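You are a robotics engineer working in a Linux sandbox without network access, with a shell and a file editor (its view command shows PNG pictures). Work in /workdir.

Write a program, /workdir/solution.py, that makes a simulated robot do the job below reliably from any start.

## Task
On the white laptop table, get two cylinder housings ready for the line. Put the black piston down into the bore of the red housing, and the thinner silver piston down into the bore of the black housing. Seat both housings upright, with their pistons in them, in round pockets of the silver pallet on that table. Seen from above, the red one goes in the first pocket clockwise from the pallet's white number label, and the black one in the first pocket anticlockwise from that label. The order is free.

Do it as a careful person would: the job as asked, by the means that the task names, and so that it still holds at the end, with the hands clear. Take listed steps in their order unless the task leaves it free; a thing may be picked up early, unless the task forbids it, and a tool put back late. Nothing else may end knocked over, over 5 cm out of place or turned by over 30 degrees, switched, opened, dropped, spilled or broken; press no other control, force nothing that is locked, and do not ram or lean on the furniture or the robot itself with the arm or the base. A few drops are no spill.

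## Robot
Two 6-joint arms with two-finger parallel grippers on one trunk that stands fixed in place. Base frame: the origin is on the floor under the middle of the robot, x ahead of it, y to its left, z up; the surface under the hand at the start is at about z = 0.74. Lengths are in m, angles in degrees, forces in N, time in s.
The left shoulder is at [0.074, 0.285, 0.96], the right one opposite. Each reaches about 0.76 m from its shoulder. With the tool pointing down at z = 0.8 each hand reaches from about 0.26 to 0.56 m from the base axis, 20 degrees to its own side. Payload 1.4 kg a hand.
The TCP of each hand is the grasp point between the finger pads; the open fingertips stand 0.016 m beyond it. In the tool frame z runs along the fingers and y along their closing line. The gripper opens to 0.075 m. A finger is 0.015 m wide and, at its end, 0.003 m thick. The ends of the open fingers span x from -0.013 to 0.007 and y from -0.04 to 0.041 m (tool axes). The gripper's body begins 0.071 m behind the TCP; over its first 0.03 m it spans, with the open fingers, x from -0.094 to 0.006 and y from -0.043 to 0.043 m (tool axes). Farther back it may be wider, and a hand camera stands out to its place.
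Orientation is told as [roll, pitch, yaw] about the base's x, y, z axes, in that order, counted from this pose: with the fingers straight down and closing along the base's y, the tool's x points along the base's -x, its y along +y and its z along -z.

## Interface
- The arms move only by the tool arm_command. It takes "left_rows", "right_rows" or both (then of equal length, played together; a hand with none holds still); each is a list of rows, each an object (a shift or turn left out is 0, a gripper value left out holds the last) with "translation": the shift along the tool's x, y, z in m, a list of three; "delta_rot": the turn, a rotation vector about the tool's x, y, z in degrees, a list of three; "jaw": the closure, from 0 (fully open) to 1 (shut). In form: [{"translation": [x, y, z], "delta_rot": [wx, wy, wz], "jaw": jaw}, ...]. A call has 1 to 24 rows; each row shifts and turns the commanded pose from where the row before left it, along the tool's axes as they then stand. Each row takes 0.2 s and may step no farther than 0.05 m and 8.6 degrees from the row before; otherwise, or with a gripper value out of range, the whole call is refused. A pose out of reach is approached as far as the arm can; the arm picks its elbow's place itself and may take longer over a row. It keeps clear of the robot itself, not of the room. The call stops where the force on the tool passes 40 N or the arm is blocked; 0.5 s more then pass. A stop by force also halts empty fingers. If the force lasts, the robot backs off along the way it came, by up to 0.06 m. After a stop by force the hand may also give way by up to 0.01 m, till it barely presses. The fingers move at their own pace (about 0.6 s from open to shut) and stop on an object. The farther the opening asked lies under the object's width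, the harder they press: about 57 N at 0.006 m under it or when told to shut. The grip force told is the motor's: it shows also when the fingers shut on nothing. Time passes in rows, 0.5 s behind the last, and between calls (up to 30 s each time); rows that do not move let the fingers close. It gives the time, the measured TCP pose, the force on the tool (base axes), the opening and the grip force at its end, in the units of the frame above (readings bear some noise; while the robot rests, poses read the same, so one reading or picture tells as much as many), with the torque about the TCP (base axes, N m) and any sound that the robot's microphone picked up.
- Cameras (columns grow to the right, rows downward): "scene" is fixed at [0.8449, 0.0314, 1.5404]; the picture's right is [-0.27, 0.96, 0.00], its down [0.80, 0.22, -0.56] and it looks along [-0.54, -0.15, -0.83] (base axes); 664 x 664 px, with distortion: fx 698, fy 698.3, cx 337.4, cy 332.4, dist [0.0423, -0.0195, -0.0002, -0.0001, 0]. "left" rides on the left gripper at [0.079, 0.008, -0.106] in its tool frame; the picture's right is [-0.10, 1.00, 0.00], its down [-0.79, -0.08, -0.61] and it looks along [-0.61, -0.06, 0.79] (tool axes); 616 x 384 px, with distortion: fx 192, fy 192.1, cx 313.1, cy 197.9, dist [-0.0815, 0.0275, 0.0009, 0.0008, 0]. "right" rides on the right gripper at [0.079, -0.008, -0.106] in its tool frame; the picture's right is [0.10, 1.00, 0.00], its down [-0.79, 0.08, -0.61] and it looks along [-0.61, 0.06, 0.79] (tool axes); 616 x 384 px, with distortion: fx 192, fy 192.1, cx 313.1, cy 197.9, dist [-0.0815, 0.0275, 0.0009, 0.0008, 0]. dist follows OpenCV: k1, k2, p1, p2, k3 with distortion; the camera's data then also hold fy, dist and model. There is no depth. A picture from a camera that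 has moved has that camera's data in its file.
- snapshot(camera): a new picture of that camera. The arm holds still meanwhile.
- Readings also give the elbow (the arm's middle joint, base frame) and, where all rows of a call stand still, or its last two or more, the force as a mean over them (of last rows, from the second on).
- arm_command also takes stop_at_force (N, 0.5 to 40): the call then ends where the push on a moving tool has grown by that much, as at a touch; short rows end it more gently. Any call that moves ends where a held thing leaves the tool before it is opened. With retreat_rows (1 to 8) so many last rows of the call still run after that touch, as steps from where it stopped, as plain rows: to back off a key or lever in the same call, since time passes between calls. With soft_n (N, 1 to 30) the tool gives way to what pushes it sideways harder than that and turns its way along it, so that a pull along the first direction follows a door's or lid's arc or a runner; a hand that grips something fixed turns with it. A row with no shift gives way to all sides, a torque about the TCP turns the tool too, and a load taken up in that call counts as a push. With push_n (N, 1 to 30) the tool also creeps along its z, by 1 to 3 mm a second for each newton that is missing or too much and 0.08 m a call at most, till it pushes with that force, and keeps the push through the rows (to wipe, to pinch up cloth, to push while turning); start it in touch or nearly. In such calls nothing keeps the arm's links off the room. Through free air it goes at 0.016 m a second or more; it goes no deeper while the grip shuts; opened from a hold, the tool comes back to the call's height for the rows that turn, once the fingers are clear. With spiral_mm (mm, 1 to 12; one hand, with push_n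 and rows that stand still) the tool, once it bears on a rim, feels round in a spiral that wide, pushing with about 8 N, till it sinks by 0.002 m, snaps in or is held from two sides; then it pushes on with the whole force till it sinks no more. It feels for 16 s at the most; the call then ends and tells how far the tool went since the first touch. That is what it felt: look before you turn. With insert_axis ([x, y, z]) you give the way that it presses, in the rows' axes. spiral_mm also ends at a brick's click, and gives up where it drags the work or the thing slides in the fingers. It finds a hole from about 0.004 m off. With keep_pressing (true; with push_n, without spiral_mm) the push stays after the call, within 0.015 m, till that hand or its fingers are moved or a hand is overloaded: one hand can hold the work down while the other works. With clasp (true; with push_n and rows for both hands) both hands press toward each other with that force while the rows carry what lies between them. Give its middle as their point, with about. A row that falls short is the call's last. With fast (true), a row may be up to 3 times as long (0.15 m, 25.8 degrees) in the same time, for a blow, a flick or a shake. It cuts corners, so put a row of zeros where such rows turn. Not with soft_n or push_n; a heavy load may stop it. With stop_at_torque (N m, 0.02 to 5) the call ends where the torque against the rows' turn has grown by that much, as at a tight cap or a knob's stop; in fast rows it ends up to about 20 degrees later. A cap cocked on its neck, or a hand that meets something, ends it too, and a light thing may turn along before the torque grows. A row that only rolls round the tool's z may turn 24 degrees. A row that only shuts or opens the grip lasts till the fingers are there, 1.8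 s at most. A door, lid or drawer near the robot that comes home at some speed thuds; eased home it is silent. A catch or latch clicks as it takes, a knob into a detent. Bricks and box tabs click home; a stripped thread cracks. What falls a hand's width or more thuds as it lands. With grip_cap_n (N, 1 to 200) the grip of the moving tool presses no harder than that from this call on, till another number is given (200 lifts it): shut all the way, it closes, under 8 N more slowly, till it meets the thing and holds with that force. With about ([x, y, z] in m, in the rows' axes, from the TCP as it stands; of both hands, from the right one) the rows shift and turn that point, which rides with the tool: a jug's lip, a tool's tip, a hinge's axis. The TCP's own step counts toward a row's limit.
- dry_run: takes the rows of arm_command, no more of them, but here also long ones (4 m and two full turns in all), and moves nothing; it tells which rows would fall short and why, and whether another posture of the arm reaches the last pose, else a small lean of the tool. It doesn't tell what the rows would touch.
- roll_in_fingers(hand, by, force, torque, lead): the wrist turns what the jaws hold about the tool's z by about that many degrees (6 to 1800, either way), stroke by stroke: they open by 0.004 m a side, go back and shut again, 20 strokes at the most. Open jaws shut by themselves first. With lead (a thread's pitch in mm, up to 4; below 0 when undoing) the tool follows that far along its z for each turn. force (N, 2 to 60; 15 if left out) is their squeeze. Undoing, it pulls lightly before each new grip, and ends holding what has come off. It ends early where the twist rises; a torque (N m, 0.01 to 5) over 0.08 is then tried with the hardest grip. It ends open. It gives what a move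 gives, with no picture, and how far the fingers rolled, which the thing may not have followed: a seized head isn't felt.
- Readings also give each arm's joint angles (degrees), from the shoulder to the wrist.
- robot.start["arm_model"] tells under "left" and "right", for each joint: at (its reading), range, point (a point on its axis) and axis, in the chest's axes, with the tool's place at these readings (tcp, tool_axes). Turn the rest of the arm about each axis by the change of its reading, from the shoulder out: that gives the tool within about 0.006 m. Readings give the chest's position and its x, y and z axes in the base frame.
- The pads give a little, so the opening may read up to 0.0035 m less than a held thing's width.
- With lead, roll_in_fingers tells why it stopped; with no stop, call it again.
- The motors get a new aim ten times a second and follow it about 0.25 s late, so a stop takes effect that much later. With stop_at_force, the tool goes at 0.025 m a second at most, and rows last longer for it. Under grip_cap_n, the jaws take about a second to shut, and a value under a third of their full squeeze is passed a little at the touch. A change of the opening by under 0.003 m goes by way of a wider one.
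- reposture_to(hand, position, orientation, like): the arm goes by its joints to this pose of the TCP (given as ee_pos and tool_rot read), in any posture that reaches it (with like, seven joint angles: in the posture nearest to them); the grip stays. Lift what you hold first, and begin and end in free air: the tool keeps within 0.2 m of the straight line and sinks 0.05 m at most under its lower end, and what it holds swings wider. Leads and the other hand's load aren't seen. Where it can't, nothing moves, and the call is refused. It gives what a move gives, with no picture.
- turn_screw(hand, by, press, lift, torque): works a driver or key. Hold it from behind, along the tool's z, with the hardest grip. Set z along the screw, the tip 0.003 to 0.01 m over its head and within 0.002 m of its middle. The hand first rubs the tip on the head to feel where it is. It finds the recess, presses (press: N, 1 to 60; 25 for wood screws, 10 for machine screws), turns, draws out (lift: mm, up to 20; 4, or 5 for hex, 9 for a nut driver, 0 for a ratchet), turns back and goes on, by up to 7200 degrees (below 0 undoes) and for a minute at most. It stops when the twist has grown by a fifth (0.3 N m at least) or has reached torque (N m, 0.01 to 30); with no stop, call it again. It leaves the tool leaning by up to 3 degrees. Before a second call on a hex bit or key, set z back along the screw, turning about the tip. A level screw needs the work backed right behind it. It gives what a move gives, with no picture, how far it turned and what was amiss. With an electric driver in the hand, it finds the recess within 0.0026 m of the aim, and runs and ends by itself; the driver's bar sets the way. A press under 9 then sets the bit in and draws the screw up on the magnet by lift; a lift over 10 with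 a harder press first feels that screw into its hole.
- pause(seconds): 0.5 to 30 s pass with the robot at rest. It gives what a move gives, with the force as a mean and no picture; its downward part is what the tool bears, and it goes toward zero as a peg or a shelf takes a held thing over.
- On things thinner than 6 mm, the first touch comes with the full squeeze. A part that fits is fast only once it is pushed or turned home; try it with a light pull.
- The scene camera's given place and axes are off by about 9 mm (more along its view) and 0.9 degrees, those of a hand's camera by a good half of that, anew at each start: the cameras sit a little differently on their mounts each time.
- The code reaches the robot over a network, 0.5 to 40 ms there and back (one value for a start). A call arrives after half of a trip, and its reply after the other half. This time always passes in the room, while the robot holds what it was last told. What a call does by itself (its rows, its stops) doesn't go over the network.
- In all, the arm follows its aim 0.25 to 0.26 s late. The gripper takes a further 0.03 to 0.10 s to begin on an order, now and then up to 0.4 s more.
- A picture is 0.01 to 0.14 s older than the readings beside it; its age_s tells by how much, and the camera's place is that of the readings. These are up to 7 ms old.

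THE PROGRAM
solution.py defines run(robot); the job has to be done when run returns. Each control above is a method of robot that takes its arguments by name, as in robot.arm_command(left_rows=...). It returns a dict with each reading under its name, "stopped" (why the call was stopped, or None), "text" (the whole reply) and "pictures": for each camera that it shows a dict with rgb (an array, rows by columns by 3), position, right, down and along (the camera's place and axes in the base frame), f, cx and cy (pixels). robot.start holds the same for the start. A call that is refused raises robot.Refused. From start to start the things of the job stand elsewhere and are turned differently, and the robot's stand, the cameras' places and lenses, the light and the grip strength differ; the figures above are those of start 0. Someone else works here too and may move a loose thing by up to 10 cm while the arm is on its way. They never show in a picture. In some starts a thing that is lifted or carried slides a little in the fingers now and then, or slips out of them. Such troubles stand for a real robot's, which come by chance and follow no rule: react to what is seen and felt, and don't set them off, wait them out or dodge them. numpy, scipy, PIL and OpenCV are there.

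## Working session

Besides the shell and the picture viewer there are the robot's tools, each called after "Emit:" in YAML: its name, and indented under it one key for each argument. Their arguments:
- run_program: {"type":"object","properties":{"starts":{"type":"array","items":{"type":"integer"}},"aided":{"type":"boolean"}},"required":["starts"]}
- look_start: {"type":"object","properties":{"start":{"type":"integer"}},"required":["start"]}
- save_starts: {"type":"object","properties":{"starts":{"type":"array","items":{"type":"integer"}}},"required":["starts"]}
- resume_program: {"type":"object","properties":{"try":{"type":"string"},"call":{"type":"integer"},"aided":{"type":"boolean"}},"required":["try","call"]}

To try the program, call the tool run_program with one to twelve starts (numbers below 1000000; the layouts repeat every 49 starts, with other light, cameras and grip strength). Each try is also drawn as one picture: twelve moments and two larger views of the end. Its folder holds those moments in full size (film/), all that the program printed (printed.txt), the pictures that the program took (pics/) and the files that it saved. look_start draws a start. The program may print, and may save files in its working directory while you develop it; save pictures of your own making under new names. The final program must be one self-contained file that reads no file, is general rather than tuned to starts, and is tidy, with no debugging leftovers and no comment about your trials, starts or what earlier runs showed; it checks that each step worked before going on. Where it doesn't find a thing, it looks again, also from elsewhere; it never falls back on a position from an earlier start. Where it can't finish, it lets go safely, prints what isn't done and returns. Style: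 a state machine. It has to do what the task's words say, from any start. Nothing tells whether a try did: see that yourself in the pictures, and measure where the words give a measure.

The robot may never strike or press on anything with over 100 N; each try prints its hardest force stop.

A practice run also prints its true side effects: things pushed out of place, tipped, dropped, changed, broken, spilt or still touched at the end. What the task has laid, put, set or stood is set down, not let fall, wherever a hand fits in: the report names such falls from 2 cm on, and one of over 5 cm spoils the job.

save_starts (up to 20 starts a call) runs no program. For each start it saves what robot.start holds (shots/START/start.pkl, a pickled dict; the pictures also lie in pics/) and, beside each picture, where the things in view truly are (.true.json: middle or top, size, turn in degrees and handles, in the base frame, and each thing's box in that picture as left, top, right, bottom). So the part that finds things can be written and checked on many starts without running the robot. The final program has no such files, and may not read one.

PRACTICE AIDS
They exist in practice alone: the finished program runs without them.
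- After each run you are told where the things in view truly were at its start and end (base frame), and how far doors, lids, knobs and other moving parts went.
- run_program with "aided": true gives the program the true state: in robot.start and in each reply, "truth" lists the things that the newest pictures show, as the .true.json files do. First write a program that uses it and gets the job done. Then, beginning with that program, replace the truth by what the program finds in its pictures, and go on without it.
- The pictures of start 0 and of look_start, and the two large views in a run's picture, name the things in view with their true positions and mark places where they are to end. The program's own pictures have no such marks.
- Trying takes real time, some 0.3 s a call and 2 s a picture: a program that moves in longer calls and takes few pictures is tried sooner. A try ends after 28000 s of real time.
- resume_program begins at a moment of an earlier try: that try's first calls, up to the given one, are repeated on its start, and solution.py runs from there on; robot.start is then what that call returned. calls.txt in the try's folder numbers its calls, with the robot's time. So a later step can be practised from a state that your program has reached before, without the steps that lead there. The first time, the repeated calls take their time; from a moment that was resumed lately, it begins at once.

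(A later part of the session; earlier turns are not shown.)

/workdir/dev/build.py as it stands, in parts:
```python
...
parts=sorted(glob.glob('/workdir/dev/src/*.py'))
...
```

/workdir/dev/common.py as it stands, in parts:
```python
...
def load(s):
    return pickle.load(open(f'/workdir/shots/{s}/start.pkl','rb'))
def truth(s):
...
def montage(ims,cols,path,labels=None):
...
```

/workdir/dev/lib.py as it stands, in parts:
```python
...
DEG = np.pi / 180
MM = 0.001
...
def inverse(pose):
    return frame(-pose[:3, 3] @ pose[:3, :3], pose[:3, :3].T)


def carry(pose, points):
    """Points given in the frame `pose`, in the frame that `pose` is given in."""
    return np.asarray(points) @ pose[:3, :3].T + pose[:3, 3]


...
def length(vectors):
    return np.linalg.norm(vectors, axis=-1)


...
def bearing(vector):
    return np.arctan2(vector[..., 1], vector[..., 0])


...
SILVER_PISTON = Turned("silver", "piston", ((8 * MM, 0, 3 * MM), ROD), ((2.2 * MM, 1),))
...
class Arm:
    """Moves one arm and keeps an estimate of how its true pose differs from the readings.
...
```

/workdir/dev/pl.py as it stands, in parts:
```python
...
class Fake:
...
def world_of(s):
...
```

```bash
cd /workdir/dev/src; cat 50_find.py 55_world.py
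```

```text
# ---------------------------------------------------------------- finding things

def level_picture(view, image, centre, half, step, z):
    """The picture as it would look from straight above for things at height z, and what of it shows."""
    offsets = span(half, step)
    places = np.stack(np.broadcast_arrays(centre[0] + offsets, centre[1] + offsets[:, None], z), -1)
    pixels = view.project(places)
    return sample(image, pixels), view.shows(pixels, 1), places


def match_pattern(level, places, pattern, yaw_step):
    """The level pose at which a square pattern, turned about its middle, best matches a level picture."""
    middle, matches = len(pattern) // 2, []
    for yaw in np.arange(0, 360, yaw_step):
        turning = cv2.getRotationMatrix2D((middle, middle), -float(yaw), 1)
        scores = cv2.matchTemplate(level, cv2.warpAffine(pattern, turning, pattern.shape[:2]), cv2.TM_CCORR)
        _, score, _, (column, row) = cv2.minMaxLoc(scores)
        matches.append((score, yaw, row + middle, column + middle))
    _, yaw, row, column = max(matches)
    return frame(places[row, column], turn(yaw * DEG * Z))


def fine_detail(image):
    return np.clip(image - cv2.medianBlur(cv2.medianBlur(image, 5), 5), -0.12, 0.12)


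def pallet_pattern(step):
    x, y = np.meshgrid(*[span(0.09, step / 3)] * 2)
    pocket = np.hypot(np.abs(x) - Pallet.pocket[0], np.abs(y) - Pallet.pocket[1]) - 21 * MM
    shade = -0.35 * np.exp(np.minimum(pocket, 0) / (3 * MM)) * (pocket < 0)
    shade -= 0.4 * (np.hypot(np.abs(x) - 11 * MM, np.abs(y) - 72.5 * MM) < 4 * MM) + 0.8 * (np.hypot(x, y) < 3 * MM)
    across, along = np.abs(x - 48.7 * MM), np.abs(y - 2 * MM)
    shade += 0.35 * ((across < 7.7 * MM) & (along < 25 * MM)) - 0.8 * ((across < 3 * MM) & (along < 21 * MM))
    shade = cv2.blur(shade.astype(np.float32), (3, 3))[::3, ::3]
    return cv2.GaussianBlur(fine_detail(np.ascontiguousarray(shade)), (0, 0), 0.7)


def search_pallet(view, centre, half, z=Pallet.top_z):
    """Fit of the pallet's pockets, screws and label where they match best within `half` of a place."""
    step = 2 * MM
    grey = cv2.GaussianBlur(view.rgb @ GREY, (0, 0), 0.6)
    level, shown, places = level_picture(view, grey, centre, half + 0.09, step, z)
    guess = match_pattern(fine_detail(np.log(level + 15)) * shown, places, pallet_pattern(step), 4)
    pose = fit_outline(view, Pallet, guess, [0.02] * 3 + [0.1] * 3, reach=6).pose
    pose = max((pose, pose @ frame(rotation=turn(np.pi * Z))), key=lambda pose: lettering(view, pose))
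    return fit_outline(view, Pallet, pose, [0.01] * 3 + [0.05] * 3, reach=2.5)


def lettering(view, pose):
    """How much the brightness changes along the line on which this pose of the pallet has its label."""
    pixels = view.project(carry(pose, grid(48.7 * MM + span(2 * MM, MM), 2 * MM + span(20 * MM, MM), [0])))
    grey = sample(view.rgb @ GREY, pixels)[view.shows(pixels)]
    return np.std(np.log(grey + 15)) if len(grey) > 20 else 0.1


def search_cell(view):
    """Fit of the laptop, the paper and the table's edges, starting from the green lead and the dark laptop."""
    step, half = 5 * MM, 0.4
    level, shown, places = level_picture(view, np.log(view.rgb + 10), 0.35 * X, 0.45 + half, step, TABLE_Z + 8 * MM)
    green = cv2.GaussianBlur((level @ np.float32([-0.5, 1, -0.5]) - 0.15).clip(0, 0.3), (0, 0), 1)
    detail = np.tanh(3 * (level @ GREY - cv2.GaussianBlur(level @ GREY, (0, 0), 4)))
    middle = int(round(half / step))
    lead, laptop = np.zeros((2, 2 * middle + 1, 2 * middle + 1), np.float32)
    drawn = [np.round((points - Cell.work_middle[:2]) / step + middle).astype(np.int32) for points in (Cell.lead, Cell.laptop)]
    cv2.polylines(lead, drawn[:1], False, 30.0, 2)
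    cv2.fillConvexPoly(laptop, drawn[1], -1.0)
    pattern = np.dstack([lead, laptop - cv2.GaussianBlur(laptop, (0, 0), 4)])
    guess = match_pattern(np.dstack([green, detail]) * shown[..., None], places, pattern, 2)
    guesses = [levelled(guess @ frame(-Cell.work_middle @ turn(-yaw * Z), turn(yaw * Z)), TABLE_Z) for yaw in span(3 * DEG, DEG)]
    shifts = grid(span(0.024, 2 * MM), span(0.024, 2 * MM), span(0.012, 0.012))
    starts = [best_shift(view, Cell, guess, shifts)[0] for guess in guesses]
    fits = [fit_outline(view, Cell, start, [0.008] * 3 + [0.7 * DEG] * 3, reach=reach) for start in starts for reach in (3, 7)]
    return max(fits, key=lambda fit: fit.support)


def striking_places(view, part, centre, half, floor):
    """Places where something of the part's colour and size stands out from its surroundings, best first."""
    step, around = 2 * MM, part.radius + 16 * MM
    image = cv2.GaussianBlur(view.rgb, (0, 0), 0.6)
    level, shown, places = level_picture(view, image, centre, half + around, step, floor + 10 * MM)
    background = cv2.medianBlur(level.astype(np.uint8), 2 * int(around / step) + 5)
    change = np.log((level + 15) / (background + np.float32(15))) * shown[..., None]
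    red, green, dark = change[..., 0] - change[..., 1], change[..., 1] - change[..., 2], -change.max(-1)
    if part.shiny:
        other = np.uint8((red > 0.2) | (green > 0.15) | (dark > 1.0) | ~shown)
        other = cv2.dilate(cv2.morphologyEx(other, cv2.MORPH_OPEN, np.ones((2, 2), np.uint8)), np.ones((5, 5), np.uint8))
        signal = 5 * np.abs(change @ GREY).clip(0, 0.2) * (1 - other)
    else:
        signal = (red if part.colour == "red" else dark).clip(0, 1)
    score = cv2.GaussianBlur(signal, (0, 0), 0.5 * part.radius / step)
    peaks = (score == cv2.dilate(score, np.ones((9, 9), np.uint8))) & (score > 0.1) & shown
    return places[peaks][np.argsort(-score[peaks])]


def colour_at(view, part, pose):
    """Name of the colour that shows inside the part's outline at this pose."""
    edges = part.outline(carry(inverse(pose), view.eye))
    _, pixels, normals = in_picture(view, edges, pose)
    visible = view.shows(pixels)
    if not visible.any():
        return None
    inside = np.median(sample(view.rgb, pixels - 1.5 * normals)[visible], 0) + 5
    outside = np.percentile(sample(view.rgb, pixels + 3 * normals)[visible] @ GREY, 85) + 5
    if inside[0] > 1.5 * inside[1]:
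        return "red"
    if inside[1] > 1.25 * max(inside[0], inside[2]):
        return "green"
    return "black" if inside @ GREY < 0.42 * outside else "silver"


def fit_part(view, part, guesses, half, tilt=2 * DEG, rise=4 * MM):
    """The best fit of a part within `half` of any of these poses, or None if it isn't to be seen there."""
    starts = []
    for guess in guesses:
        steps = span(half, max(half / 16, 1 / view.scale(guess[:3, 3])))
        starts.append(best_shift(view, part, guess, grid(steps, steps, [0])))
    starts.sort(key=lambda start: -start[1])
    fits = [fit_outline(view, part, pose, [5 * MM, 5 * MM, rise, tilt, tilt, tilt], reach=2.5) for pose, _ in starts[:8]]
    return max((fit for fit in fits if believable(view, part, fit)), key=lambda fit: fit.evidence, default=None)


def believable(view, part, fit):
    return fit.seen > 0.5 and fit.support > (0.3 if part.shiny else 0.4) and colour_at(view, part, fit.pose) == part.colour


def fit_resting(view, part, places, half, floor):
    """The part near any of these places: upright if that fits well, else lying or leaning near the first few."""
    axes = part.resting_axes()
    upright = fit_part(view, part, [part.resting(place, axes[0], floor) for place in places], half)
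    places = ([part.middle(upright.pose)] if upright else []) + list(places[:3])
    other = fit_part(view, part, [part.resting(place, axis, floor) for place in places for axis in axes[1:]], min(half, 12 * MM), 8 * DEG)
    return upright if upright and (other is None or upright.evidence > 0.8 * other.evidence) else other


def search_part(view, part, centre, half, floor, possible):
    """The best fit of a part on a floor within `half` of a place, among places that `possible` allows."""
    places = [place for place in striking_places(view, part, centre, half, floor) if possible(place)]
    return fit_resting(view, part, places[:40], 16 * MM, floor)
# ---------------------------------------------------------------- what stands where

@dataclass
class Solid:
    """A box, or a cylinder about its z axis: the pose of its middle and its half sizes."""
    pose: np.ndarray
    half: np.ndarray
    is_round: bool = False

    def distance(self, points):
        local = np.abs((points - self.pose[:3, 3]) @ self.pose[:3, :3])
        beyond = [local[..., axis] - self.half[axis] for axis in range(3)]
        if self.is_round:
            beyond[:2] = [np.hypot(local[..., 0], local[..., 1]) - self.half[0]]
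        return np.sqrt(sum(gap.clip(0) ** 2 for gap in beyond)) + np.maximum.reduce(beyond).clip(None, 0)


def box(pose, low, high):
    """A box by two opposite corners, in mm in a frame."""
    low, high = np.array(low) * MM, np.array(high) * MM
    return Solid(pose @ frame((low + high) / 2), (high - low) / 2)


class World:
    """The poses of the cell, the pallet and the parts, as far as they are known."""
    pocket_sides = {RED_HOUSING: -1, BLACK_HOUSING: 1}      # clockwise and anticlockwise from the label
    housing_for = {BLACK_PISTON: RED_HOUSING, SILVER_PISTON: BLACK_HOUSING}

    def __init__(self):
        self.cell = self.pallet = None
        self.parts = {}
        self.placed = set()

    def seat(self, part):
        """The pose in which a part is to end."""
        if part.kind == "piston":
            return self.seat(self.housing_for[part]) @ frame(BORE_FLOOR * Z)
        return self.pallet @ frame([*Pallet.pocket * [1, self.pocket_sides[part]], -Pallet.pocket_depth])

    def move_pallet(self, pose):
        """Take a new pose of the pallet; what stands on it goes with it."""
        pose = levelled(pose, Pallet.top_z)
        for part, before in self.parts.items():
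            if self.floor_at(part.middle(before)) == Pallet.top_z:
                self.parts[part] = pose @ inverse(self.pallet) @ before
        self.pallet = pose

    def floor_at(self, place):
        """Height of what a part would stand on at a place; None off the table."""
        if self.pallet is not None and np.all(np.abs(carry(inverse(self.pallet), place)[:2]) < Pallet.half_size):
            return Pallet.top_z
        spot = tuple(map(float, carry(inverse(self.cell), place)[:2]))
        for area, height in ((Cell.laptop, Cell.laptop_height), (Cell.table, 0)):
            if cv2.pointPolygonTest(np.float32(area), spot, False) > 0:
                return TABLE_Z + height
        return None

    def furniture(self):
        """The table, then the laptop with its lid, plug and lead, the next station and the robot's own beam."""
        lid = self.cell @ frame(29 * MM * Z, turn(125 * DEG * X))
        solids = [box(frame(TABLE_Z * Z), (-900, -1200, -200), (1500, 1200, 0)),
                  box(self.cell, (-370, -12, 0), (0, 250, 24)),
                  box(lid, (-370, -8, -6), (0, 250, 10)),
                  box(self.cell, (0, 152, 0), (36, 168, 30)),
                  box(self.cell, (445, -500, -200), (1200, 290, 85)),
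                  box(self.cell, (520, -500, 0), (1200, 290, 250)),
                  box(frame(), (-60, -425, 825), (190, 425, 895))]
        for start, end in zip(Cell.lead, Cell.lead[1:]):
            stretch = self.cell @ frame([*start, 0], turn(bearing(end - start) * Z))
            solids.append(box(stretch, (0, -4, 0), (length(end - start) / MM, 4, 10)))
        return solids

    def solids(self, without=()):
        solids = self.furniture()
        if self.pallet is not None:
            solids.append(box(self.pallet, (*-Pallet.half_size / MM, -41), (*Pallet.half_size / MM, 0)))
        for part, pose in self.parts.items():
            if part not in without:
                solids.append(Solid(pose @ frame(0.5 * part.height * Z), np.array([part.radius, part.radius, 0.5 * part.height]), True))
        return solids
```

```bash
cd /workdir/dev/src; cat 60_plan.py; cat ../pl.py ../build.py ../viz.py ../common.py
```

```text
# ---------------------------------------------------------------- planning
# A hold is the pose of a held part in the tool frame. The pads keep the part's axis in their plane, so a
# hold has one angle, its lean: how far the fingers lean from the vertical when the part is upright.

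OPENING = {"housing": 58 * MM, "piston": 24 * MM}
GRIP_BELOW_TOP = {"housing": 10 * MM, "piston": 4 * MM}
FINGERTIP_Z = 16 * MM

# Spheres (x, y, z, radius in mm) that fill a finger, with y counted outward from its pad, and the hand.
FINGER_SPHERES = np.array(
    [(x, size, z, size) for xs, z, size in (((-1, 5), 14.5, 1.7), ((-7, -1, 4.5), 8, 2.3), ((-14, -5, 4), 2, 2.8),
                                            ((-21, -9, 3), -11, 4), ((-28, -13, 1), -24, 6.5),
                                            ((-42, -22, -2), -39, 10), ((-65, -36, -8), -56, 15)) for x in xs]) * MM
HAND_SPHERES = np.array(
    [(x, y, -86, 17) for x in (-81, -56, -32, -7) for y in (-36, -12, 12, 36)]
    + [(-44, 0, z, 35) for z in (-120, -150)] + [(x, 0, -135, 12) for x in (10, 35, 60)]) * MM
CAMERA_SPHERE = np.array([0, 0, -10, 19]) * MM

# A part goes into its hole tilted, sliding toward its low edge till that edge finds the far wall. Each
# step gives its foot's place ahead of and above the pocket's floor or the bore's mouth, and the share of
# the tilt. The last steps aim beyond what the part can reach, so that the soft arm presses it home.
SLIDES = {"housing": np.array([(-5, 13, 1), (-2.5, 4, 1), (1, -1, 1), (4, -3, 1), (1, -5, 0)]) * [MM, MM, 1],
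          "piston": np.array([(-7, 8, 1), (-2, 1, 1), (1, -3.5, 1), (2.5, -8, 1), (0, -9, 0.35)]) * [MM, MM, 1]}
SLIDE_TILTS = {"housing": {8: 0, -8: 1.5}, "piston": {20: 0, 12: 0.3, 28: 0.3, -14: 1.5}}       # degrees: cost
DETOUR_COST = 6.0


def lean_of(axes_in_tool):
    return np.arctan2(-axes_in_tool[..., 0], -axes_in_tool[..., 2])


def hold_with(origin, lean):
    return frame(origin, tool_axes(0, lean, 0).T)


def squared_up(part, hold):
    """The hold as the closed pads make it: centred between them, with the part's axis in their plane."""
    gripped = (part.height - GRIP_BELOW_TOP[part.kind]) * Z
    turned = hold_with(np.zeros(3), lean_of(hold[:3, 2]))
    return shifted(turned, carry(hold, gripped) * [1, 0, 1] - carry(turned, gripped))


def load_spheres(part, hold):
    """Spheres that fill a held part, in the tool frame."""
    size = 4 * MM
    around = (part.radius - size) * heading(np.arange(8) * 45 * DEG)
    levels = (size,) if part.kind == "piston" else (size, part.height - size)
    points = np.vstack([around + z * Z for z in levels])
    return np.c_[carry(hold, points), np.full(len(points), size)]


@dataclass
class Grasp:
    cost: float
    axes: np.ndarray            # of the tool
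    bite: float                 # how far the fingertips reach past the gripped point
    away: np.ndarray            # direction from which the hand comes and in which it lifts

    def tool(self, part, pose, back=0.0):
        gripped = carry(pose, (part.height - GRIP_BELOW_TOP[part.kind]) * Z)
        return frame(gripped - self.axes[..., 2] * (FINGERTIP_Z - self.bite) + back * self.away, self.axes)


@dataclass
class Slide:
    cost: float
    spin: float                 # bearing of the hand
    plane: float                # bearing of the plane in which the arm bends
    tilt: float

    def tool(self, hold, target, step):
        ahead, up, share = step
        origin = target + np.asarray(np.sign(self.tilt) * ahead)[..., None] * heading(self.plane) + up * Z
        axes = turns(Z, self.plane) @ turns(Y, share * self.tilt) @ turns(Z, self.spin - self.plane)
        return frame(origin, axes) @ inverse(hold)


@dataclass
class SetDown:
    cost: float
    pose: np.ndarray            # of the part as it touches the table


class Planner:
    """Chooses poses and ways for one arm that keep clear of all that the world holds."""

    def __init__(self, arm, world):
        self.arm, self.world = arm, world

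    def strain(self, postures, opening, margins, without=(), load=np.zeros((0, 4))):
        """Cost of postures for coming near things and joint limits; infinite where they touch or are out of reach.

        `margins` are the gaps wished for at the fingers with their load, and at the rest of the arm.
        """
        room = self.arm.room(postures)
        costs, valid = np.full(room.shape, np.inf), room > 0
        links = link_frames(self.arm.base, postures[valid])
        fingers = [(FINGER_SPHERES + [0, opening / 2, 0, 0]) * [1, side, 1, 1] for side in (-1, 1)]
        camera = np.r_[carry(self.arm.mount, CAMERA_SPHERE[:3]), CAMERA_SPHERE[3]]
        forearm = [(x, 0, FOREARM[2], 0.04) for x in np.linspace(0, FOREARM[0], 5)]
        wrist = [(0, 0, 0, 0.042)] + [(WRIST_LINK, 0, z, 0.036) for z in (0, 0.03, 0.058)]
        groups = [(links[-1], np.vstack([*fingers, load, HAND_SPHERES, camera])), (links[2], np.array(forearm)), (links[3], np.array(wrist))]
        centres = np.concatenate([origin[:, None] + spheres[:, :3] @ axes.swapaxes(1, 2) for (origin, axes), spheres in groups], 1)
        radii = np.concatenate([spheres[:, 3] for _, spheres in groups])
        wished = np.where(np.arange(len(radii)) < 2 * len(FINGER_SPHERES) + len(load), *margins)
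        total = 0.5 * (1 - room[valid] / (15 * DEG)).clip(0) ** 2
        for solid in self.world.solids(without):
            lack = (1 - (solid.distance(centres) - radii) / wished).max(1, initial=0)
            total += 3 * lack ** 2 + 30 * (lack - 0.7).clip(0) + 1000 * (lack - 1).clip(0)
        costs[valid] = total
        return costs

    def close_strain(self, tools, *args, **options):
        """The strain of tool poses for work close to things, with a preference for a straight wrist."""
        postures = solve_joints(self.arm.base, tools)
        costs = self.strain(postures, *args, margins=(8 * MM, 20 * MM), **options)
        costs += np.nan_to_num(0.5 * postures[..., WRIST_YAW] ** 2 + 0.15 * postures[..., ROLL] ** 2)
        return np.where(costs < 25, costs, np.inf)

    def way(self, goal, margin, load=np.zeros((0, 4))):
        """Postures from here to a goal: the straight way in joint angles, raised or drawn in where it must be."""
        arm = self.arm
        line = np.array([arm.joints, *arm.rows_to(arm.joints, goal, 0.55), goal])
        rises = np.array([0, 10, 20, 32, 46, 62, 80, 100, 125, 155, 190, 230]) * MM
        pulls = np.array([0, 20, 45, 80, 125]) * MM
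        shifts = rises[:, None, None] * Z - pulls[:, None] * heading(line[:, SWING])[:, None, None]
        tools = shifted(tool_pose(arm.base, line)[:, None, None], shifts)
        postures = solve_joints(arm.base, tools)
        postures[:, 0, 0] = line
        costs = self.strain(postures, arm.width, (margin, margin + 10 * MM), load=load)
        costs[[0, -1], 0, 0] = 0
        nodes, edges = np.arange(costs.size).reshape(costs.shape), []
        for step in itertools.product((0, 1), (-1, 0, 1), (-1, 0, 1)):
            here, there = (tuple(slice(max(sign * d, 0), n + min(sign * d, 0)) for d, n in zip(step, costs.shape)) for sign in (-1, 1))
            distance = length(tools[there][..., :3, 3] - tools[here][..., :3, 3]) + 0.01
            edges.append(np.stack([distance * (1 + costs[here] + costs[there]), nodes[here], nodes[there]]).reshape(3, -1))
        weights, starts, ends = np.hstack(edges)[:, np.isfinite(np.hstack(edges)[0])]
        graph = sparse.csr_matrix((weights, (starts.astype(int), ends.astype(int))), (costs.size,) * 2)
        before, route = dijkstra(graph, indices=0, return_predecessors=True)[1], [nodes[-1, 0, 0]]
        while route[-1] > 0:
            route.append(before[route[-1]])
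        if route[-1] < 0 or costs.flat[route].max() > max(60, 1.2 * costs[1, 0, 0]):
            return None
        return list(postures.reshape(-1, 6)[route[-2::-1]])

    def viewpoint(self, target, distance, lean, roll=0.0, margin=25 * MM, load=np.zeros((0, 4))):
        """A posture from which the hand's camera sees a place from about this distance, or None."""
        arm = self.arm
        aside, leans, farther = grid(span(90 * DEG, 15 * DEG), np.arange(-20, 51, 5) * DEG, [1, 1.2, 1.5, 1.9]).T
        axes = tool_axes(bearing(target - arm.base) + aside, leans, roll)
        sights = (axes @ unit(np.array([-0.42, 0, 1]))) * distance * farther[:, None]
        postures = solve_joints(arm.base, frame(target - sights - axes @ arm.mount[:3, 3], axes))
        costs = self.strain(postures, arm.width, (margin, margin), load=load)
        costs += aside ** 2 + 3 * (leans - lean) ** 2 + 2 * (farther - 1)
        rays = target - sights[:, None] * np.linspace(0.15, 1, 25)[:, None]
        costs += 5 * np.any([solid.distance(rays).min(1) < 0.012 for solid in self.world.furniture()[1:7]], 0)
        return postures[costs.argmin()] if costs.min() < 12 else None

    def slide(self, part, hold):
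        """The best way to slide a part that is held so into its place, or None."""
        target = self.entry(part)
        aside, tilts = grid(span(100 * DEG, 10 * DEG), list(SLIDE_TILTS[part.kind])).T
        spins = bearing(target - self.arm.base) + aside
        planes = np.nan_to_num(solve_joints(self.arm.base, frame(target, turns(Z, spins)) @ inverse(hold), stretch=True)[:, SWING])
        slides, steps = Slide(0, spins, planes, tilts * DEG), SLIDES[part.kind]
        sunk = steps[-1] * [0, part.kind == "piston", 1]
        without = [part, self.world.housing_for.get(part)]
        costs = np.max([self.close_strain(slides.tool(hold, target, step), OPENING[part.kind], without=without)
                        for step in (steps[0] + [0, 0.02, 0], steps[0], steps[1] + [0.008, 0, 0], sunk)], 0)
        lean = lean_of(hold[:3, 2]) - tilts * DEG
        costs += [SLIDE_TILTS[part.kind][tilt] for tilt in tilts] + 2 * (lean - 15 * DEG) ** 2 + 0.5 * aside ** 2
        best = costs.argmin()
        return Slide(costs[best], spins[best], planes[best], tilts[best] * DEG) if np.isfinite(costs[best]) else None

    def entry(self, part):
        """The place from which the steps of a part's slide are counted."""
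        seat = self.world.seat(part)[:3, 3]
        return seat if part.kind == "housing" else seat + (RED_HOUSING.height - BORE_FLOOR) * Z

    def free_spots(self, part):
        """A few places on the table, well within reach, where a part can be set down and taken again."""
        spots = carry(self.world.cell, grid(np.arange(0.06, 0.35, 0.02), np.arange(-0.06, 0.39, 0.02), [0.005]))
        gaps = np.min([solid.distance(spots) for solid in self.world.solids([part])[1:]], 0) - part.radius
        costs = 30 * (0.05 - gaps).clip(0) + 6 * np.abs(length((spots - self.arm.base)[:, :2]) - 0.41)
        chosen = []
        for spot in spots[np.argsort(costs)][np.sort(costs) < 1.5]:
            if all(length(spot - other) > 0.07 for other in chosen):
                chosen.append(spot)
        return chosen[:4]

    def set_down(self, part, hold):
        """The best way to put a held part on the table: so that it comes to stand upright, or else on its side."""
        lying = part.lying_tilt
        options = [(tilt * DEG, (tilt / 20) ** 2) for tilt in range(-30, 31, 10)] + [(-lying, DETOUR_COST), (lying, DETOUR_COST)]
        poses, costs = [], []
        for rank, spot in enumerate(self.free_spots(part)):
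            for (tilt, cost), aside in itertools.product(options, span(150 * DEG, 30 * DEG)):
                axes = turn((bearing(spot - self.arm.base) + aside) * Z) @ turn(tilt * Y)
                poses.append(frame(part.resting(spot, axes[:, 2], TABLE_Z)[:3, 3], axes))
                costs.append(cost + 0.1 * rank + (abs(tilt) == lying) * abs(np.cos(aside)))
        if not poses:
            return None
        tools = np.array(poses) @ inverse(hold)
        costs += np.max([self.close_strain(shifted(tools, up * Z), OPENING[part.kind], without=[part]) for up in (0, 0.04)], 0)
        return SetDown(costs.min(), poses[costs.argmin()]) if np.isfinite(costs.min()) else None

    def grasps(self, part):
        """For each lean at which the part can be taken where it lies, the best grasp."""
        pose, opening = self.world.parts[part], OPENING[part.kind]
        rolls = span(30 * DEG, 10 * DEG) if part.kind == "piston" else [0]
        aside, leans, rolls = grid(span(175 * DEG, 7 * DEG), span(145 * DEG, 5 * DEG), rolls).T
        axes = upright_to(pose[:3, 2]) @ tool_axes(bearing(pose[:3, 3] - self.arm.base) + aside, leans, rolls)
        skews = np.abs(np.arcsin(axes[..., 1] @ pose[:3, 2]))
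        useful = (axes[:, 2, 2] < -0.5) & ((rolls == 0) | (leans > 25 * DEG))
        axes, skews, found = axes[useful], skews[useful], {}
        for (bite, shallow), slanted in itertools.product(((6 * MM, 0), (3 * MM, 1.5)), (False, True)):
            grasps = Grasp(0, axes, bite, unit(0.3 * Z - axes[..., 2]) if slanted else Z + 0 * axes[..., 2])
            costs = shallow + 0.2 * slanted + (skews / (12 * DEG)) ** 2
            costs += self.close_strain(grasps.tool(part, pose), opening, without=[part])
            for back in (0.03, 0.06):
                left = np.isfinite(costs)
                costs[left] += 0.5 * self.close_strain(grasps.tool(part, pose, back)[left], opening, without=[part])
            for index in np.flatnonzero(np.isfinite(costs)):
                lean = round(lean_of(pose[:3, 2] @ axes[index]) / (5 * DEG))
                if lean not in found or costs[index] < found[lean].cost:
                    found[lean] = Grasp(costs[index], axes[index], bite, grasps.away[index])
        return sorted(found.values(), key=lambda grasp: grasp.cost)

    def grasp(self, part):
        """The grasp that is best together with the putting down that it allows, or None."""
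        pose, best, grasps = self.world.parts[part], None, self.grasps(part)
        for onward, extra in ((self.slide, 0), (self.set_down, DETOUR_COST)):
            for grasp in grasps:
                if best is None or grasp.cost + extra < best.cost:
                    step = onward(part, squared_up(part, inverse(grasp.tool(part, pose)) @ pose))
                    if step and (best is None or grasp.cost + extra + step.cost < best.cost):
                        best = Grasp(grasp.cost + extra + step.cost, grasp.axes, grasp.bite, grasp.away)
        return best
from d4 import *
class Fake:
    Refused=Exception
    def __init__(s,k): s.start=load(k)
def world_of(s):
    cam,cell,pal=C[s];T=truth(s);W=World();W.cell=shifted(room(T),.74*Z) if 'laptop lid' in T else cell
    if 'carrier pallet' in T: t=T['carrier pallet'][0];W.pallet=frame([*t['centre'][:2],.781],turn(t['yaw']*DEG*Z))
    else: W.pallet=levelled(pal,.781)
    v=View(load(s)['pictures']['scene'],cam)
    for p,t in true_parts(T).items():
        ax=Z
        if t['tilt']>8:
            f=search_part(v,p,np.array(t['centre']),.03,TABLE_Z,lambda p:True);ax=f.pose[:3,2]
        W.parts[p]=p.resting(t['centre'],ax,TABLE_Z)
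    return W
def plan_all(s):
    W=world_of(s);R=Fake(s);arms=[Arm(R,'right'),Arm(R,'left')];o=f'{s:2d}';t0=time.time()
    base=arms[s==38].base;order=sorted((RED_HOUSING,BLACK_HOUSING),key=lambda p:-length((W.seat(p)[:3,3]-base)[:2]))+[BLACK_PISTON,SILVER_PISTON]
    for p in order:
        for A in (arms[::-1] if s==38 else arms):
            P=Planner(A,W);g=P.grasp(p)
            if g: break
        o+=f" |{p.colour[0]}{p.kind[0]}{'L' if A.side=='left' else ''} "
        if not g: o+='NONE'
        else:
            pose=W.parts[p];T=g.tool(p,pose);H=squared_up(p,inverse(T)@pose);sl=P.slide(p,H);q=solve_joints(A.base,T)/DEG
            sk=np.arcsin(T[:3,1]@pose[:3,2])/DEG
            o+=f"c{g.cost:.1f} l{lean_of(H[:3,2])/DEG:.0f}"+(f" y{q[4]:.0f},{q[5]:.0f}" if abs(q[4])+abs(q[5])>30 else '')+(f" sk{sk:.0f}" if abs(sk)>3 else '')+(' b' if g.bite<.004 else '')
            if sl and sl.cost<DETOUR_COST+1: o+=(f" t{sl.tilt/DEG:.0f}" if round(sl.tilt/DEG) not in(8,20) else '')+(f" s{(sl.spin-sl.plane)/DEG:.0f}" if abs(sl.spin-sl.plane)>.1 else '')
            else: d=P.set_down(p,H);o+=f" DOWN t{tilt_of(d.pose)/DEG:.0f}"
        W.parts[p]=W.seat(p)
    print(o,f'{time.time()-t0:.0f}s',flush=True)
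if __name__=='__main__':
    for s in (range(int(sys.argv[1]),49,2) if len(sys.argv)==2 else map(int,sys.argv[2:])): plan_all(s)
import glob,sys
parts=sorted(glob.glob('/workdir/dev/src/*.py'))
tail=[a for a in sys.argv[1:] if a.endswith('.py')]
if tail and '--job' not in sys.argv: parts=[p for p in parts if 'job' not in p]
text='\n\n'.join(open(p).read().rstrip('\n')+'\n' for p in parts)
open('/workdir/dev/lib.py','w').write('\n\n'.join(open(p).read().rstrip('\n')+'\n' for p in sorted(glob.glob('/workdir/dev/src/*.py'))))
for t in tail: text+='\n\n'+open(t).read()
if '--lib' not in sys.argv: open('/workdir/solution.py','w').write(text)
from lib import *
from common import montage,load,truth
import pickle
np.set_printoptions(precision=2,suppress=True,linewidth=200)
def show(view,items,size=300,pad=8,gain=None,box=None):
    U=[];W=[]
    for shape,pose in items:
        e=shape.outline(carry(inverse(pose),view.eye));P,uv,n=in_picture(view,e,pose)
        off,st=nearest_steps(view.light@shape.channel,uv,n,e[:,9],1.5)
        U.append(uv);W.append(np.where(view.shows(uv),st**2/(st**2+shape.faint**2)/(1+(off/.375)**2),-1))
    uv=np.vstack(U);w=np.concatenate(W)
    c=(uv.min(0)+uv.max(0))/2;h=(uv.max(0)-uv.min(0)).max()/2+pad
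    if box: c,h=np.array(box[:2]),box[2]
    z=size/(2*h);lo=c-h
    im=cv2.warpAffine(view.rgb,np.float32([[z,0,-lo[0]*z],[0,z,-lo[1]*z]]),(size,size),flags=cv2.INTER_CUBIC).clip(0,255)
    im=(255*(im/255)**.6 if gain is None else np.clip(150+(im/(np.median(im.reshape(-1,3),0)+1)-1)*150*gain,0,255)).astype(np.uint8)
    for a,k in zip(uv,w): cv2.circle(im,tuple(((a-lo)*z*8).clip(-1e5,1e5).astype(int)),8,(0,255,0) if k>.3 else (255,0,0) if k>=0 else (0,0,255),-1,cv2.LINE_AA,3)
    return im

def view_of(e):
    v=View.__new__(View);vars(v).update(e['view']);v.rgb=e['rgb'].astype(np.float32);v.light=(v.rgb/255)**GAMMA;v.smoothed=functools.cache(lambda c:cv2.GaussianBlur(v.rgb@np.float32(c),(0,0),.8));return v
def log(run): return pickle.load(open(f'/workdir/runs/{run}/log.pkl','rb'))
import json,pickle,glob,numpy as np,cv2
def load(s):
    return pickle.load(open(f'/workdir/shots/{s}/start.pkl','rb'))
def truth(s):
    T={}
    for c in ('scene','left','right'):
        try: t=json.load(open(f'/workdir/shots/{s}/pics/000_{c}.true.json'))['things']
        except: continue
        for x in t:
            key=x['name']
            p=x.get('centre',x.get('top'))
            T.setdefault(key,[])
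            if not any(np.allclose(p,y.get('centre',y.get('top'))) for y in T[key]): T[key].append(x)
    return T
def montage(ims,cols,path,labels=None):
    h=max(i.shape[0] for i in ims);w=max(i.shape[1] for i in ims)
    rows=(len(ims)+cols-1)//cols
    M=np.zeros((rows*h,cols*w,3),np.uint8)
    for k,i in enumerate(ims):
        i=np.ascontiguousarray(i).copy()
        if i.ndim==2: i=np.dstack([i]*3)
        if labels: cv2.putText(i,str(labels[k]),(4,18),0,0.6,(255,255,0),2)
        M[k//cols*h:k//cols*h+i.shape[0],k%cols*w:k%cols*w+i.shape[1]]=i
    cv2.imwrite(path,M[:,:,::-1])
```

```bash
cd /workdir/dev; export OMP_NUM_THREADS=1; python build.py --lib; cat > g1.py <<'E'
from pl import *
for s in (5,8,17,38,42,43,46,47):
    W=world_of(s);R=Fake(s);A=Arm(R,'left' if s==38 else 'right')
    p=W.parts[SILVER_PISTON][:3,3];loc=carry(inverse(W.cell),p)
    b=carry(inverse(W.cell),A.base); b2=carry(inverse(W.cell),Arm(R,'right' if s==38 else 'left').base)
    print(s,'piston in cell',(loc[:2]/MM).round(),'base in cell',(b[:2]/MM).round(),'r',length((p-A.base)[:2]).round(3),'other base',(b2[:2]/MM).round(),'r',length((loc-b2)[:2]).round(3),'cell yaw',(bearing(W.cell[:3,0])/DEG).round(), 'others',{str(k):(carry(inverse(W.cell),v[:3,3])[:2]/MM).round().tolist() for k,v in W.parts.items() if k!=SILVER_PISTON and length(v[:3,3]-p)<.15})
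ims=[load(s)['pictures']['scene']['rgb'][::1,::1] for s in (5,38,42,43,46,47)]
from common import montage
montage([cv2.resize(i,(500,500),interpolation=cv2.INTER_AREA) for i in ims],3,'/tmp/m.png',[5,38,42,43,46,47])
E
python g1.py; cat r2.py | head -30; python - <<'E'
import sys;sys.path.insert(0,'/workdir/dev')
from common import *
T=truth(5)
for k,v in T.items(): print(k,[{a:b for a,b in x.items() if a not in('name','box')} for x in v])
E
```

```text
5 piston in cell [-31. -41.] base in cell [-232.  366.] r 0.453 other base [177. 804.] r 0.87 cell yaw 43.0 others {'silver housing': [52.0, -50.0]}
8 piston in cell [  15. -101.] base in cell [-231.  316.] r 0.484 other base [178. 755.] r 0.872 cell yaw 43.0 others {'silver housing': [52.0, -50.0]}
17 piston in cell [ -7. -55.] base in cell [-231.  316.] r 0.434 other base [178. 755.] r 0.831 cell yaw 43.0 others {'red housing': [120.0, 11.0], 'silver housing': [52.0, -50.0]}
38 piston in cell [-37. -59.] base in cell [507. 431.] r 0.732 other base [ 73. 845.] r 0.91 cell yaw 134.0 others {}
42 piston in cell [ -3. -63.] base in cell [-280.  314.] r 0.468 other base [129. 753.] r 0.827 cell yaw 43.0 others {'black housing': [113.0, -38.0], 'silver housing': [53.0, -50.0]}
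43 piston in cell [-20. -78.] base in cell [-232.  366.] r 0.492 other base [177. 804.] r 0.905 cell yaw 43.0 others {'silver housing': [52.0, -50.0]}
46 piston in cell [-20. -80.] base in cell [-232.  366.] r 0.493 other base [177. 804.] r 0.906 cell yaw 43.0 others {'silver housing': [52.0, -50.0]}
47 piston in cell [-31. -77.] base in cell [-228.  266.] r 0.395 other base [181. 705.] r 0.81 cell yaw 43.0 others {'silver housing': [53.0, -50.0]}
from viz import *
def room(T):
    lid=T['laptop lid'][0];a=np.array(lid['axis']);a[2]=0;a=unit(a)
    yaw=(T['laptop'][0]['yaw']+180)*DEG if 'laptop' in T else np.arctan2(a[1],a[0])
    R=turn(yaw*Z);return frame(np.r_[lid['pivot'][:2],0]+.185*R[:,0],R)
if __name__=='__main__':
  acc=[];th={}
  for s in range(60):
    T=truth(s)
    if 'laptop lid' not in T or 'carrier pallet' not in T: print('no lid or pallet',s,'laptop lid' in T);continue
    Rm=room(T);p=load(s)['pictures']['scene'];v=View(p,camera_pose(p))
    t=T['carrier pallet'][0];P=frame([*t['centre'][:2],.781],turn(t['yaw']*DEG*Z))
    f=search_pallet(v,P[:3,3],.04);v.pose=shifted(v.pose,P[:3,3]-f.pose[:3,3])
    xs=np.arange(-.45,.75,.002);ys=np.arange(.55,-.6,-.002)
    pl=carry(Rm,np.stack(np.broadcast_arrays(xs,ys[:,None],.74),-1));px=v.project(pl)
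    im=sample(v.rgb,px);im[~v.shows(px)]=np.nan;acc.append(im/np.nanmedian(im[250:350,250:350])*170)
    for k,x in T.items():
        for y in x: th.setdefault(k,[]).append(carry(inverse(Rm),y.get('centre',y.get('top'))))
    th.setdefault('robot',[]).append(carry(inverse(Rm),[0,0,0]))
  M=np.nan_to_num(np.nanmedian(acc,0)).clip(0,255).astype(np.uint8);M=cv2.resize(M,None,fx=2,fy=2)
  for k in range(-4,8): cv2.line(M,(450+k*100,0),(450+k*100,15),(255,255,0));cv2.putText(M,str(k*100),(450+k*100,28),0,.4,(255,255,0))
  for k in range(-5,6): cv2.line(M,(0,550-k*100),(15,550-k*100),(255,255,0));cv2.putText(M,str(k*100),(18,550-k*100),0,.4,(255,255,0))
  cv2.imwrite('/workdir/pics/m.png',M[:,:,::-1])
  for k,x in th.items(): x=np.array(x)*1000;print(k,len(x),x.min(0).round(),x.max(0).round())
large piston [{'centre': [0.684, -0.165, 0.752], 'size': [0.02, 0.019, 0.024], 'yaw': -119.0, 'tilt': 0, 'foot_top_z': [0.74, 0.764]}]
housing red [{'top': [0.556, -0.327, 0.743], 'size': [0.021, 0.021], 'yaw': -42.0}]
small piston [{'centre': [0.484, -0.46, 0.752], 'size': [0.016, 0.016, 0.024], 'yaw': 76.0, 'tilt': 0, 'foot_top_z': [0.74, 0.764]}]
housing black [{'top': [0.487, -0.14, 0.753], 'size': [0.017, 0.017], 'yaw': 62.0}]
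large-bore housing [{'centre': [0.556, -0.327, 0.752], 'size': [0.04, 0.04, 0.025], 'yaw': -52.0, 'tilt': 0, 'foot_top_z': [0.74, 0.765]}, {'centre': [0.552, -0.41, 0.752], 'size': [0.04, 0.04, 0.025], 'yaw': 135.0, 'tilt': 0, 'foot_top_z': [0.74, 0.765]}]
fourth pocket of pallet 04 [{'top': [0.293, -0.052, 0.777], 'size': [0.042, 0.042], 'yaw': -136.0}]
small-bore housing [{'centre': [0.485, -0.141, 0.762], 'size': [0.04, 0.04, 0.025], 'yaw': 153.0, 'tilt': 19, 'foot_top_z': [0.741, 0.783]}]
second pocket of pallet 04 [{'top': [0.37, -0.131, 0.777], 'size': [0.042, 0.042], 'yaw': -136.0}]
carrier pallet [{'centre': [0.356, -0.068, 0.76], 'size': [0.124, 0.177, 0.041], 'yaw': -136.0, 'tilt': 0, 'foot_top_z': [0.74, 0.781]}]
network plug tab [{'centre': [0.379, -0.285, 0.765], 'handles': [[0.381, -0.283, 0.768]], 'moves': 'turns', 'axis': [-0.68, 0.73, 0.0], 'pivot': [0.372, -0.292, 0.761], 'now': -0.0, 'shut_open': [0.0, 18.0]}]
network plug [{'centre': [0.379, -0.285, 0.754], 'size': [0.046, 0.014, 0.012], 'yaw': -137.0, 'tilt': 0, 'foot_top_z': [0.748, 0.76]}]
laptop [{'centre': [0.263, -0.448, 0.752], 'size': [0.37, 0.262, 0.024], 'yaw': -137.0, 'tilt': 0, 'foot_top_z': [0.74, 0.764]}]
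laptop lid [{'centre': [0.394, -0.588, 0.869], 'handles': [[0.441, -0.639, 0.967]], 'moves': 'turns', 'axis': [0.73, 0.68, 0.0], 'pivot': [0.344, -0.535, 0.769], 'now': 125.2, 'shut_open': [0.0, 135.0]}]
network lead [{'centre': [0.549, -0.12, 0.746], 'corners': [[0.398, -0.268, 0.754], [0.739, -0.03, 0.75], [0.739, -0.03, 0.75], [0.398, -0.268, 0.754]], 'top_z': 0.754}]
```

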